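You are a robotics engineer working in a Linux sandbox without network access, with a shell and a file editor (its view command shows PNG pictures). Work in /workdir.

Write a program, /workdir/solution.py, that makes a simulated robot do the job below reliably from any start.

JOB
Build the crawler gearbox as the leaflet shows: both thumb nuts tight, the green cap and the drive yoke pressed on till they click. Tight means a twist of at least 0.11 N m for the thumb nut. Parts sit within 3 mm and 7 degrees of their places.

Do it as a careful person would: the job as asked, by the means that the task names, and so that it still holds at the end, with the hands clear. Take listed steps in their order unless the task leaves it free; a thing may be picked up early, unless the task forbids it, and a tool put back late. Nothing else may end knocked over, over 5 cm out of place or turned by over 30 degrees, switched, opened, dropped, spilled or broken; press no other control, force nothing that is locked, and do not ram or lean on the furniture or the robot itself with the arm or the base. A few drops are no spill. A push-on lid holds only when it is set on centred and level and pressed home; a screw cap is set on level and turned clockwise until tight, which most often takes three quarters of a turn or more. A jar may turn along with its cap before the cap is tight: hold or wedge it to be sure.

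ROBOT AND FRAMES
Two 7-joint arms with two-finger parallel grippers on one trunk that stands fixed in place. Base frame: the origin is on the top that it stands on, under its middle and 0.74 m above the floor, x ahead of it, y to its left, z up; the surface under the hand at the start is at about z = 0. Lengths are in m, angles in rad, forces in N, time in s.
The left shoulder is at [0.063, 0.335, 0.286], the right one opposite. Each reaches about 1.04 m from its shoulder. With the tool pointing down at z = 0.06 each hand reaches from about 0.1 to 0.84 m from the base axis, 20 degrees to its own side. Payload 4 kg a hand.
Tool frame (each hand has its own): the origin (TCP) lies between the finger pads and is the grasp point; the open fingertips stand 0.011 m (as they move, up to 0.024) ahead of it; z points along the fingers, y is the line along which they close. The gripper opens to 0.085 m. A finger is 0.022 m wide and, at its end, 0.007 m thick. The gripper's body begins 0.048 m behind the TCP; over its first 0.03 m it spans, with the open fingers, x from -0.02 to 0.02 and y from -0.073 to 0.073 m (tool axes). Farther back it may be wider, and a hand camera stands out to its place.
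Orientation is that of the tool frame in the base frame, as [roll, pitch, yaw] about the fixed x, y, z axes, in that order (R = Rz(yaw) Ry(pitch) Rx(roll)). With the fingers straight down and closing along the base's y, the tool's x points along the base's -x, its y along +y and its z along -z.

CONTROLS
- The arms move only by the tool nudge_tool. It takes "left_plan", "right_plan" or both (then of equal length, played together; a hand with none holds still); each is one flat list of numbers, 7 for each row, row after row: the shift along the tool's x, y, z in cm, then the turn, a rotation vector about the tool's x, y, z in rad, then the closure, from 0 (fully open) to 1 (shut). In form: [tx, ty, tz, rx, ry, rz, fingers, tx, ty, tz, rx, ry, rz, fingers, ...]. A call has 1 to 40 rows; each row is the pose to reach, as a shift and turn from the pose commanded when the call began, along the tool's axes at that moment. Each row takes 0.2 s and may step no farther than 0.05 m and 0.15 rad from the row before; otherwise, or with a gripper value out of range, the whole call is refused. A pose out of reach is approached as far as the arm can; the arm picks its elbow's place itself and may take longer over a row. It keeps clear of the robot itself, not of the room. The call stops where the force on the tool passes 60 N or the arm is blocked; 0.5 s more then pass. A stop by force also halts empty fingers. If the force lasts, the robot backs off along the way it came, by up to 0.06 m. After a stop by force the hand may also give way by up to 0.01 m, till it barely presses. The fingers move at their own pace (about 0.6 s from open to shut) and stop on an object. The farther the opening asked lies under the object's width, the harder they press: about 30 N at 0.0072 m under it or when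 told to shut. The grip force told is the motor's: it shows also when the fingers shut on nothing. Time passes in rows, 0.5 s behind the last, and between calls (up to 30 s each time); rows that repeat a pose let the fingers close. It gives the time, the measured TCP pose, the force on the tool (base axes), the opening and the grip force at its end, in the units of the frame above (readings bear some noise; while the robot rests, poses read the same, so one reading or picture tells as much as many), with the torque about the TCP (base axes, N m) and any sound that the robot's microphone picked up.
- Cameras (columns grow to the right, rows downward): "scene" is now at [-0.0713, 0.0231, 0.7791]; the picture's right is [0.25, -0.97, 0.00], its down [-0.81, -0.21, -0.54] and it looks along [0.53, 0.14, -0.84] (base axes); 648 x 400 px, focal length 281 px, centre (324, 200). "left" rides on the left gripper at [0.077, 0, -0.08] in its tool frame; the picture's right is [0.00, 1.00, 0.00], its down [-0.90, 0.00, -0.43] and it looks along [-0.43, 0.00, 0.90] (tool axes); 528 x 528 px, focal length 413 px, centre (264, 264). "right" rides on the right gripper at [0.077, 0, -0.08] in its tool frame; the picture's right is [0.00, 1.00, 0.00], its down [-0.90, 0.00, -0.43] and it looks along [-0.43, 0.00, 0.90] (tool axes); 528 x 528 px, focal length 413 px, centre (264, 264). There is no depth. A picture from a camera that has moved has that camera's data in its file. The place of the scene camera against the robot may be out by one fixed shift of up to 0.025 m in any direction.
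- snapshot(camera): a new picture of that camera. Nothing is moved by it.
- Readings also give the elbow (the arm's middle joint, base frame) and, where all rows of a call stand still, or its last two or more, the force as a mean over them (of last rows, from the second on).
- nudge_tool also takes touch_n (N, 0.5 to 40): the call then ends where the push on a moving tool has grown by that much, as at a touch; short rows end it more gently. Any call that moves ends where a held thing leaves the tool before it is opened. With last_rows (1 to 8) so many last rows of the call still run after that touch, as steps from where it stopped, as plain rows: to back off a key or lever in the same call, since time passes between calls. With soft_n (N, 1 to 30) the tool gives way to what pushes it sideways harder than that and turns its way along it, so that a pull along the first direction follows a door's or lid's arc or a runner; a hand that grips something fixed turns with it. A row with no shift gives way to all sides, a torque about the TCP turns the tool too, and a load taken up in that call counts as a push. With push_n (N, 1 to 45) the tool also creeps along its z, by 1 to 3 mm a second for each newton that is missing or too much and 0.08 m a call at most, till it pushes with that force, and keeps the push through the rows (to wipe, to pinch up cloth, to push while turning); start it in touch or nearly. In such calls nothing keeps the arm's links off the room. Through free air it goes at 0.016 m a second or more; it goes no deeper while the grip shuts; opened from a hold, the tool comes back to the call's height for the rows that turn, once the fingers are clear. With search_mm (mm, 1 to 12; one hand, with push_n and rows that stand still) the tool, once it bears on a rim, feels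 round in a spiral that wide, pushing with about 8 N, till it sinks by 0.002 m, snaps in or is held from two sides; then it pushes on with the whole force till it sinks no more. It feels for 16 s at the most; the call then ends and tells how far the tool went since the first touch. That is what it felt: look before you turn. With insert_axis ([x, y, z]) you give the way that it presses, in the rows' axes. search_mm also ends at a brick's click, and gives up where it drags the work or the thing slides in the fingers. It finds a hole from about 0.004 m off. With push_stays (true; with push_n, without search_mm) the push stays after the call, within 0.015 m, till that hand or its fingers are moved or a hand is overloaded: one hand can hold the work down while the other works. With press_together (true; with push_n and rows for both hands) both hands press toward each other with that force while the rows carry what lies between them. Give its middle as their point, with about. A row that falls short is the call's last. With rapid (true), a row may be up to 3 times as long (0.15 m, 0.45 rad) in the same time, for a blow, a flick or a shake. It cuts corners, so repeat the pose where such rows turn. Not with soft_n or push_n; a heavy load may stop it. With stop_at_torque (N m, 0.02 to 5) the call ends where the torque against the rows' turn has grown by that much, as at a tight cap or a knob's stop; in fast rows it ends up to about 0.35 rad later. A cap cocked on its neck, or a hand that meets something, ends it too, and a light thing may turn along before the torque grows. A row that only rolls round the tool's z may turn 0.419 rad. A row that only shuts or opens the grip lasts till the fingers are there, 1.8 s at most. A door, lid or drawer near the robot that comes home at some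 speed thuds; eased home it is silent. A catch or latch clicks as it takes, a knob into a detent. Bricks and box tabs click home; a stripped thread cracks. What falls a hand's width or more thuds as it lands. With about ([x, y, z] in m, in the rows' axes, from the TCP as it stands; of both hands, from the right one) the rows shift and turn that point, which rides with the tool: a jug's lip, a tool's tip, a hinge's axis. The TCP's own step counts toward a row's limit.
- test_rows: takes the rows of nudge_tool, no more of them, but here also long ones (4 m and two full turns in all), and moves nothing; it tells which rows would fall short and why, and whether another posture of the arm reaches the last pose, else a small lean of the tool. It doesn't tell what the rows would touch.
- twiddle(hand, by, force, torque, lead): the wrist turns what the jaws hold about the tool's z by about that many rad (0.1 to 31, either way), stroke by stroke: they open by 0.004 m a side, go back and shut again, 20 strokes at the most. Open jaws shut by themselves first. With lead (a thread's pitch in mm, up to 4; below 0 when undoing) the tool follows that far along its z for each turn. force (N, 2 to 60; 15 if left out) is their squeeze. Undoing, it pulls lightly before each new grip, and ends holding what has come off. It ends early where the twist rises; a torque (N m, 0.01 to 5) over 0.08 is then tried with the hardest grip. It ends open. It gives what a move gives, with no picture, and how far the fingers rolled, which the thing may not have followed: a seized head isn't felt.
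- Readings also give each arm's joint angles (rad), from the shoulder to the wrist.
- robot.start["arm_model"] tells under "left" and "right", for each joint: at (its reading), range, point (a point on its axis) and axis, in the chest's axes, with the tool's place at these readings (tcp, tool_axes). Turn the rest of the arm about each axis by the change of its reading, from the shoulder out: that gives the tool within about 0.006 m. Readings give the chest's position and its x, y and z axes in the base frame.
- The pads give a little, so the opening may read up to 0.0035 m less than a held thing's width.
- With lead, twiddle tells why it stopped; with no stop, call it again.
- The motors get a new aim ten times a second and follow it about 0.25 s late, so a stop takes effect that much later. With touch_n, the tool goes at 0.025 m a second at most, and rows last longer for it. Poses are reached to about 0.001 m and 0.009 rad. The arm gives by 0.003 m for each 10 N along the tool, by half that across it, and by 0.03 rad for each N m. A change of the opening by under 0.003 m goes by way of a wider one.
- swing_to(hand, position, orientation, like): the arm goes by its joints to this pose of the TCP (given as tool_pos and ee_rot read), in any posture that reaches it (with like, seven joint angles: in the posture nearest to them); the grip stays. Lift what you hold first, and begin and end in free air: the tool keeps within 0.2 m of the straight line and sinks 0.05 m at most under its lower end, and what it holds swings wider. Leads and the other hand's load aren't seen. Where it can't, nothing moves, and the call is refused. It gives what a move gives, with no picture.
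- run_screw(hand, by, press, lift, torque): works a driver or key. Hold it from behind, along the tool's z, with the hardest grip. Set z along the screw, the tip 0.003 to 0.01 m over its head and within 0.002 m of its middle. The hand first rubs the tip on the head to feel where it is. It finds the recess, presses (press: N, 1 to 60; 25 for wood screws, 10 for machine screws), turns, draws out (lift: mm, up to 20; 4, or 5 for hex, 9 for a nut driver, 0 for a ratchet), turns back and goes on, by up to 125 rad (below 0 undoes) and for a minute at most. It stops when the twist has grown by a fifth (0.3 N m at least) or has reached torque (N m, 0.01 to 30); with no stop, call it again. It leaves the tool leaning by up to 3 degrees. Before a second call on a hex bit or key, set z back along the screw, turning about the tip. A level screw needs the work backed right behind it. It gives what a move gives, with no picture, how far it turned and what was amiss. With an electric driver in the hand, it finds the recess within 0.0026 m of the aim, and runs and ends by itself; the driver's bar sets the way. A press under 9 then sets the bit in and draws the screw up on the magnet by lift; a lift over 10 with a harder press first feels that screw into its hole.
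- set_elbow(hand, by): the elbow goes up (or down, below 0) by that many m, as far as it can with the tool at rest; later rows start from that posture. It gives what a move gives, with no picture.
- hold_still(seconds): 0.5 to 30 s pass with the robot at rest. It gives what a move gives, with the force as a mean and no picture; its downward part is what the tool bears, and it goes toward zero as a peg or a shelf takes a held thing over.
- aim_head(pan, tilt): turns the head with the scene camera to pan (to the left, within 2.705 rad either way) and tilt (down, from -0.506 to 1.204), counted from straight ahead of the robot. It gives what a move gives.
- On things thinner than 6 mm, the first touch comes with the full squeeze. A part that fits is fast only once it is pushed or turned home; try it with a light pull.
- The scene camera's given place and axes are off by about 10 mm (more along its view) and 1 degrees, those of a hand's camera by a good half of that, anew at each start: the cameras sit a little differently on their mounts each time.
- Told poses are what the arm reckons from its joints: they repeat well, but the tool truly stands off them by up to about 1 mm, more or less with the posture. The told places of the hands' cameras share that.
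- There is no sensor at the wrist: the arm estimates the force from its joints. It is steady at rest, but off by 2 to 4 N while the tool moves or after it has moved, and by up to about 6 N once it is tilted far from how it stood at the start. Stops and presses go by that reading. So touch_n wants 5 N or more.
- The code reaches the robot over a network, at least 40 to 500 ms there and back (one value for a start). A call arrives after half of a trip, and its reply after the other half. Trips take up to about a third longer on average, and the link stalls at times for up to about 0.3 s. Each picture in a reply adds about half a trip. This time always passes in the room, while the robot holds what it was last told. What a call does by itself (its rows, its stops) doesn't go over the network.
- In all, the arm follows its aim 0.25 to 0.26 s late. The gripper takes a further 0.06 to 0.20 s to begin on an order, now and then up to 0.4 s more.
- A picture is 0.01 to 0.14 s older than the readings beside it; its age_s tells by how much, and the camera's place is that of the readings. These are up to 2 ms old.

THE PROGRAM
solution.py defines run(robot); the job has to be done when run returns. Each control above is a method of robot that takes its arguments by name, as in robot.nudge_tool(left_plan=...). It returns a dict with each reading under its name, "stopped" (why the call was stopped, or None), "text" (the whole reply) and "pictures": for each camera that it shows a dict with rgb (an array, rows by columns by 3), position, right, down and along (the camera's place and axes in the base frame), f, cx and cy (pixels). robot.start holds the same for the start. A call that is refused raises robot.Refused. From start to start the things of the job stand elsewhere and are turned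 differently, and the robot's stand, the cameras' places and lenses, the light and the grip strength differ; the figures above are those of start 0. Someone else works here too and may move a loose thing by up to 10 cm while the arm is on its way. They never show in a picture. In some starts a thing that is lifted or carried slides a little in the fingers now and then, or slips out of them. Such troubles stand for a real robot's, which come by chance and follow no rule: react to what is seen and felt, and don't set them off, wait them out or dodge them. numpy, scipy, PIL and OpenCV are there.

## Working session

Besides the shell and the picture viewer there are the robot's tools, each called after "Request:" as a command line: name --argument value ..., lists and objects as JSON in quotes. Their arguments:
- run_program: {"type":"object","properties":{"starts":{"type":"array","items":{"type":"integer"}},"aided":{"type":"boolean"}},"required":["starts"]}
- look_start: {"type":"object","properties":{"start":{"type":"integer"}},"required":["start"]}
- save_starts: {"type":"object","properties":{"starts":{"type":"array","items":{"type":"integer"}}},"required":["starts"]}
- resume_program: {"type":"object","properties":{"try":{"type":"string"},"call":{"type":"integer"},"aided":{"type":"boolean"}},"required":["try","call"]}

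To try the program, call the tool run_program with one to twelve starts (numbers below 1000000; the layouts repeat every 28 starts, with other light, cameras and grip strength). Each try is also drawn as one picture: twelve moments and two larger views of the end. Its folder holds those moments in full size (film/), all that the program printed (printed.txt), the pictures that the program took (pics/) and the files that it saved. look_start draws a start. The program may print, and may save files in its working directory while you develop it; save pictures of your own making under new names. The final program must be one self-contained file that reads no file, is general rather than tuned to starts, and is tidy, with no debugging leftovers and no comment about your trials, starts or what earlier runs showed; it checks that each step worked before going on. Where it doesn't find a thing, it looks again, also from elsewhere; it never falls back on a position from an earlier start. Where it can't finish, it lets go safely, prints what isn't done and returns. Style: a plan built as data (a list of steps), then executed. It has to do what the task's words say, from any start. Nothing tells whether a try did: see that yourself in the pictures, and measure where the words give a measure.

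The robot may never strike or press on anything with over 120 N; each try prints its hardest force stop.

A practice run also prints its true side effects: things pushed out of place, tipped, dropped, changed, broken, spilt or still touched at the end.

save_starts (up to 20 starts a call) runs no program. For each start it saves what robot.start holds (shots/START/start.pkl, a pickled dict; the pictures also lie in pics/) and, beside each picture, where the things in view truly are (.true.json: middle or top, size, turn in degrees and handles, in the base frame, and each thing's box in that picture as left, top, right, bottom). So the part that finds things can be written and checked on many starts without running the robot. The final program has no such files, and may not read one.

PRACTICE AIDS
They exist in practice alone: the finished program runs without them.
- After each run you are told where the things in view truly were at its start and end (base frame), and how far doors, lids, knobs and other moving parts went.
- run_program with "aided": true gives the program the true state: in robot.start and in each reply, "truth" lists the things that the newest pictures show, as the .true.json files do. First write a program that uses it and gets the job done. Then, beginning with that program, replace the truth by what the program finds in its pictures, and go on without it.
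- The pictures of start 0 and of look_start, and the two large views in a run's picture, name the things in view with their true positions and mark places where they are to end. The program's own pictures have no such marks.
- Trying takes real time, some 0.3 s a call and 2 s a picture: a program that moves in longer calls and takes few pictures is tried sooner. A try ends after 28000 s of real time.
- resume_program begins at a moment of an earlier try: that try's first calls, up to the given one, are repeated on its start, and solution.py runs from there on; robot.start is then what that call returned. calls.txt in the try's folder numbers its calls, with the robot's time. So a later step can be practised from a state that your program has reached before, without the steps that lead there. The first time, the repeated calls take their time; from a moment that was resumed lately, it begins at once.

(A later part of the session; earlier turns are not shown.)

View /tmp/m.png

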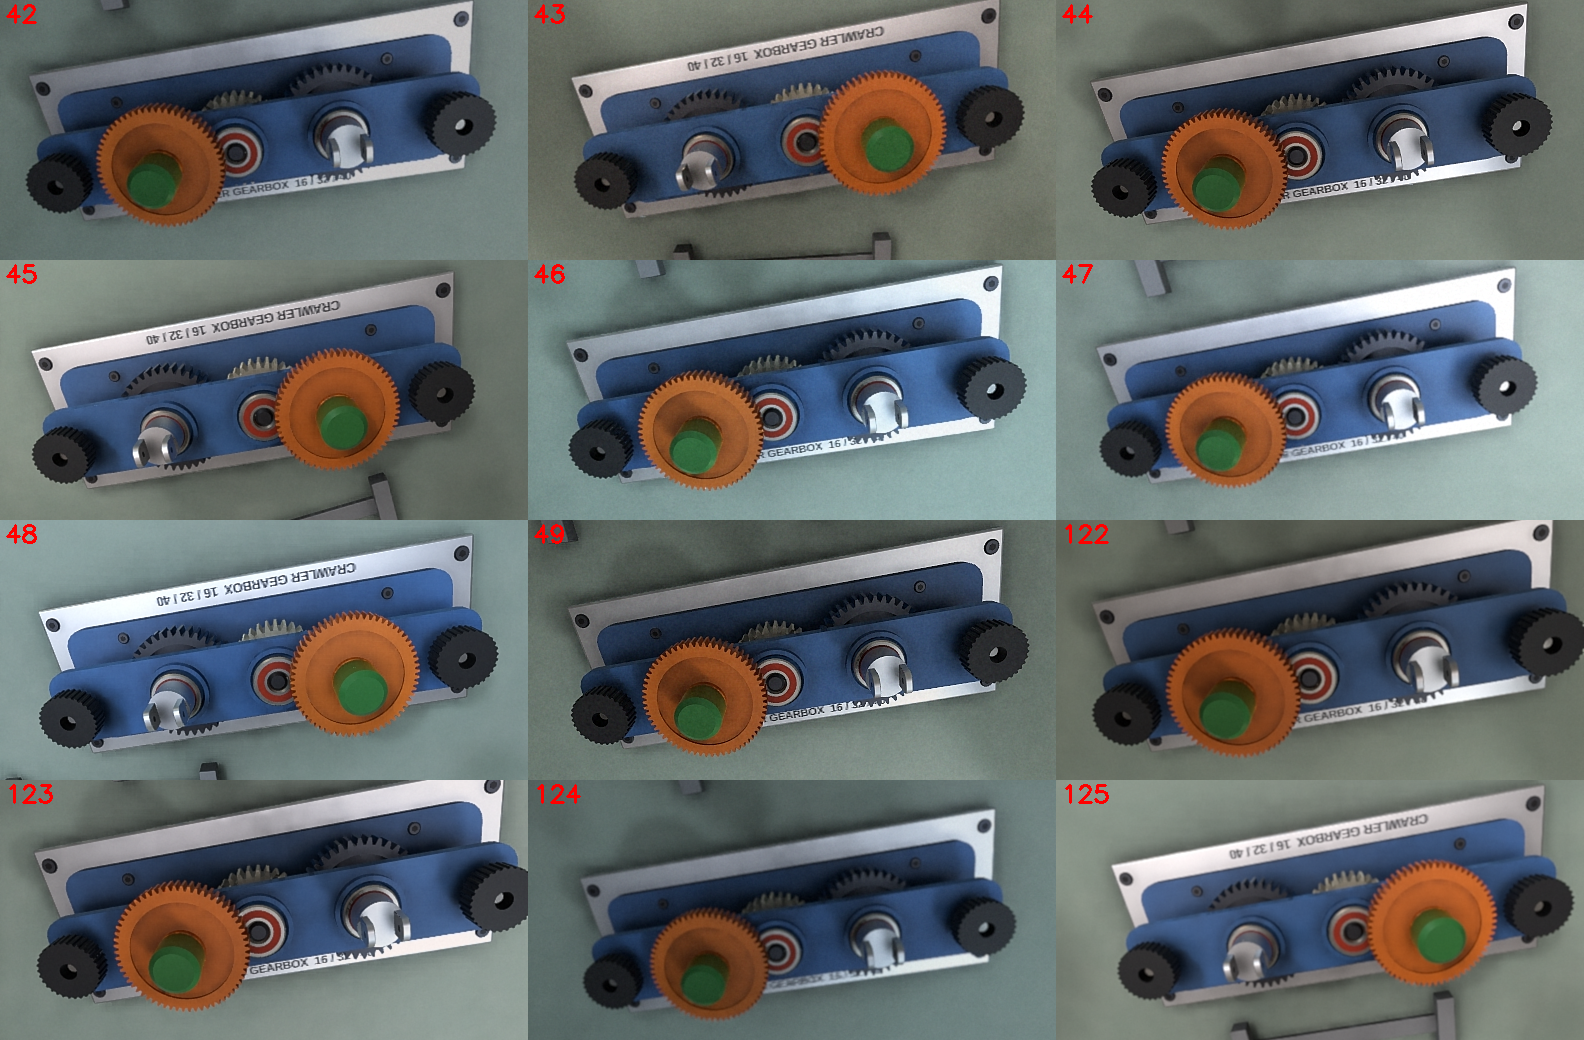

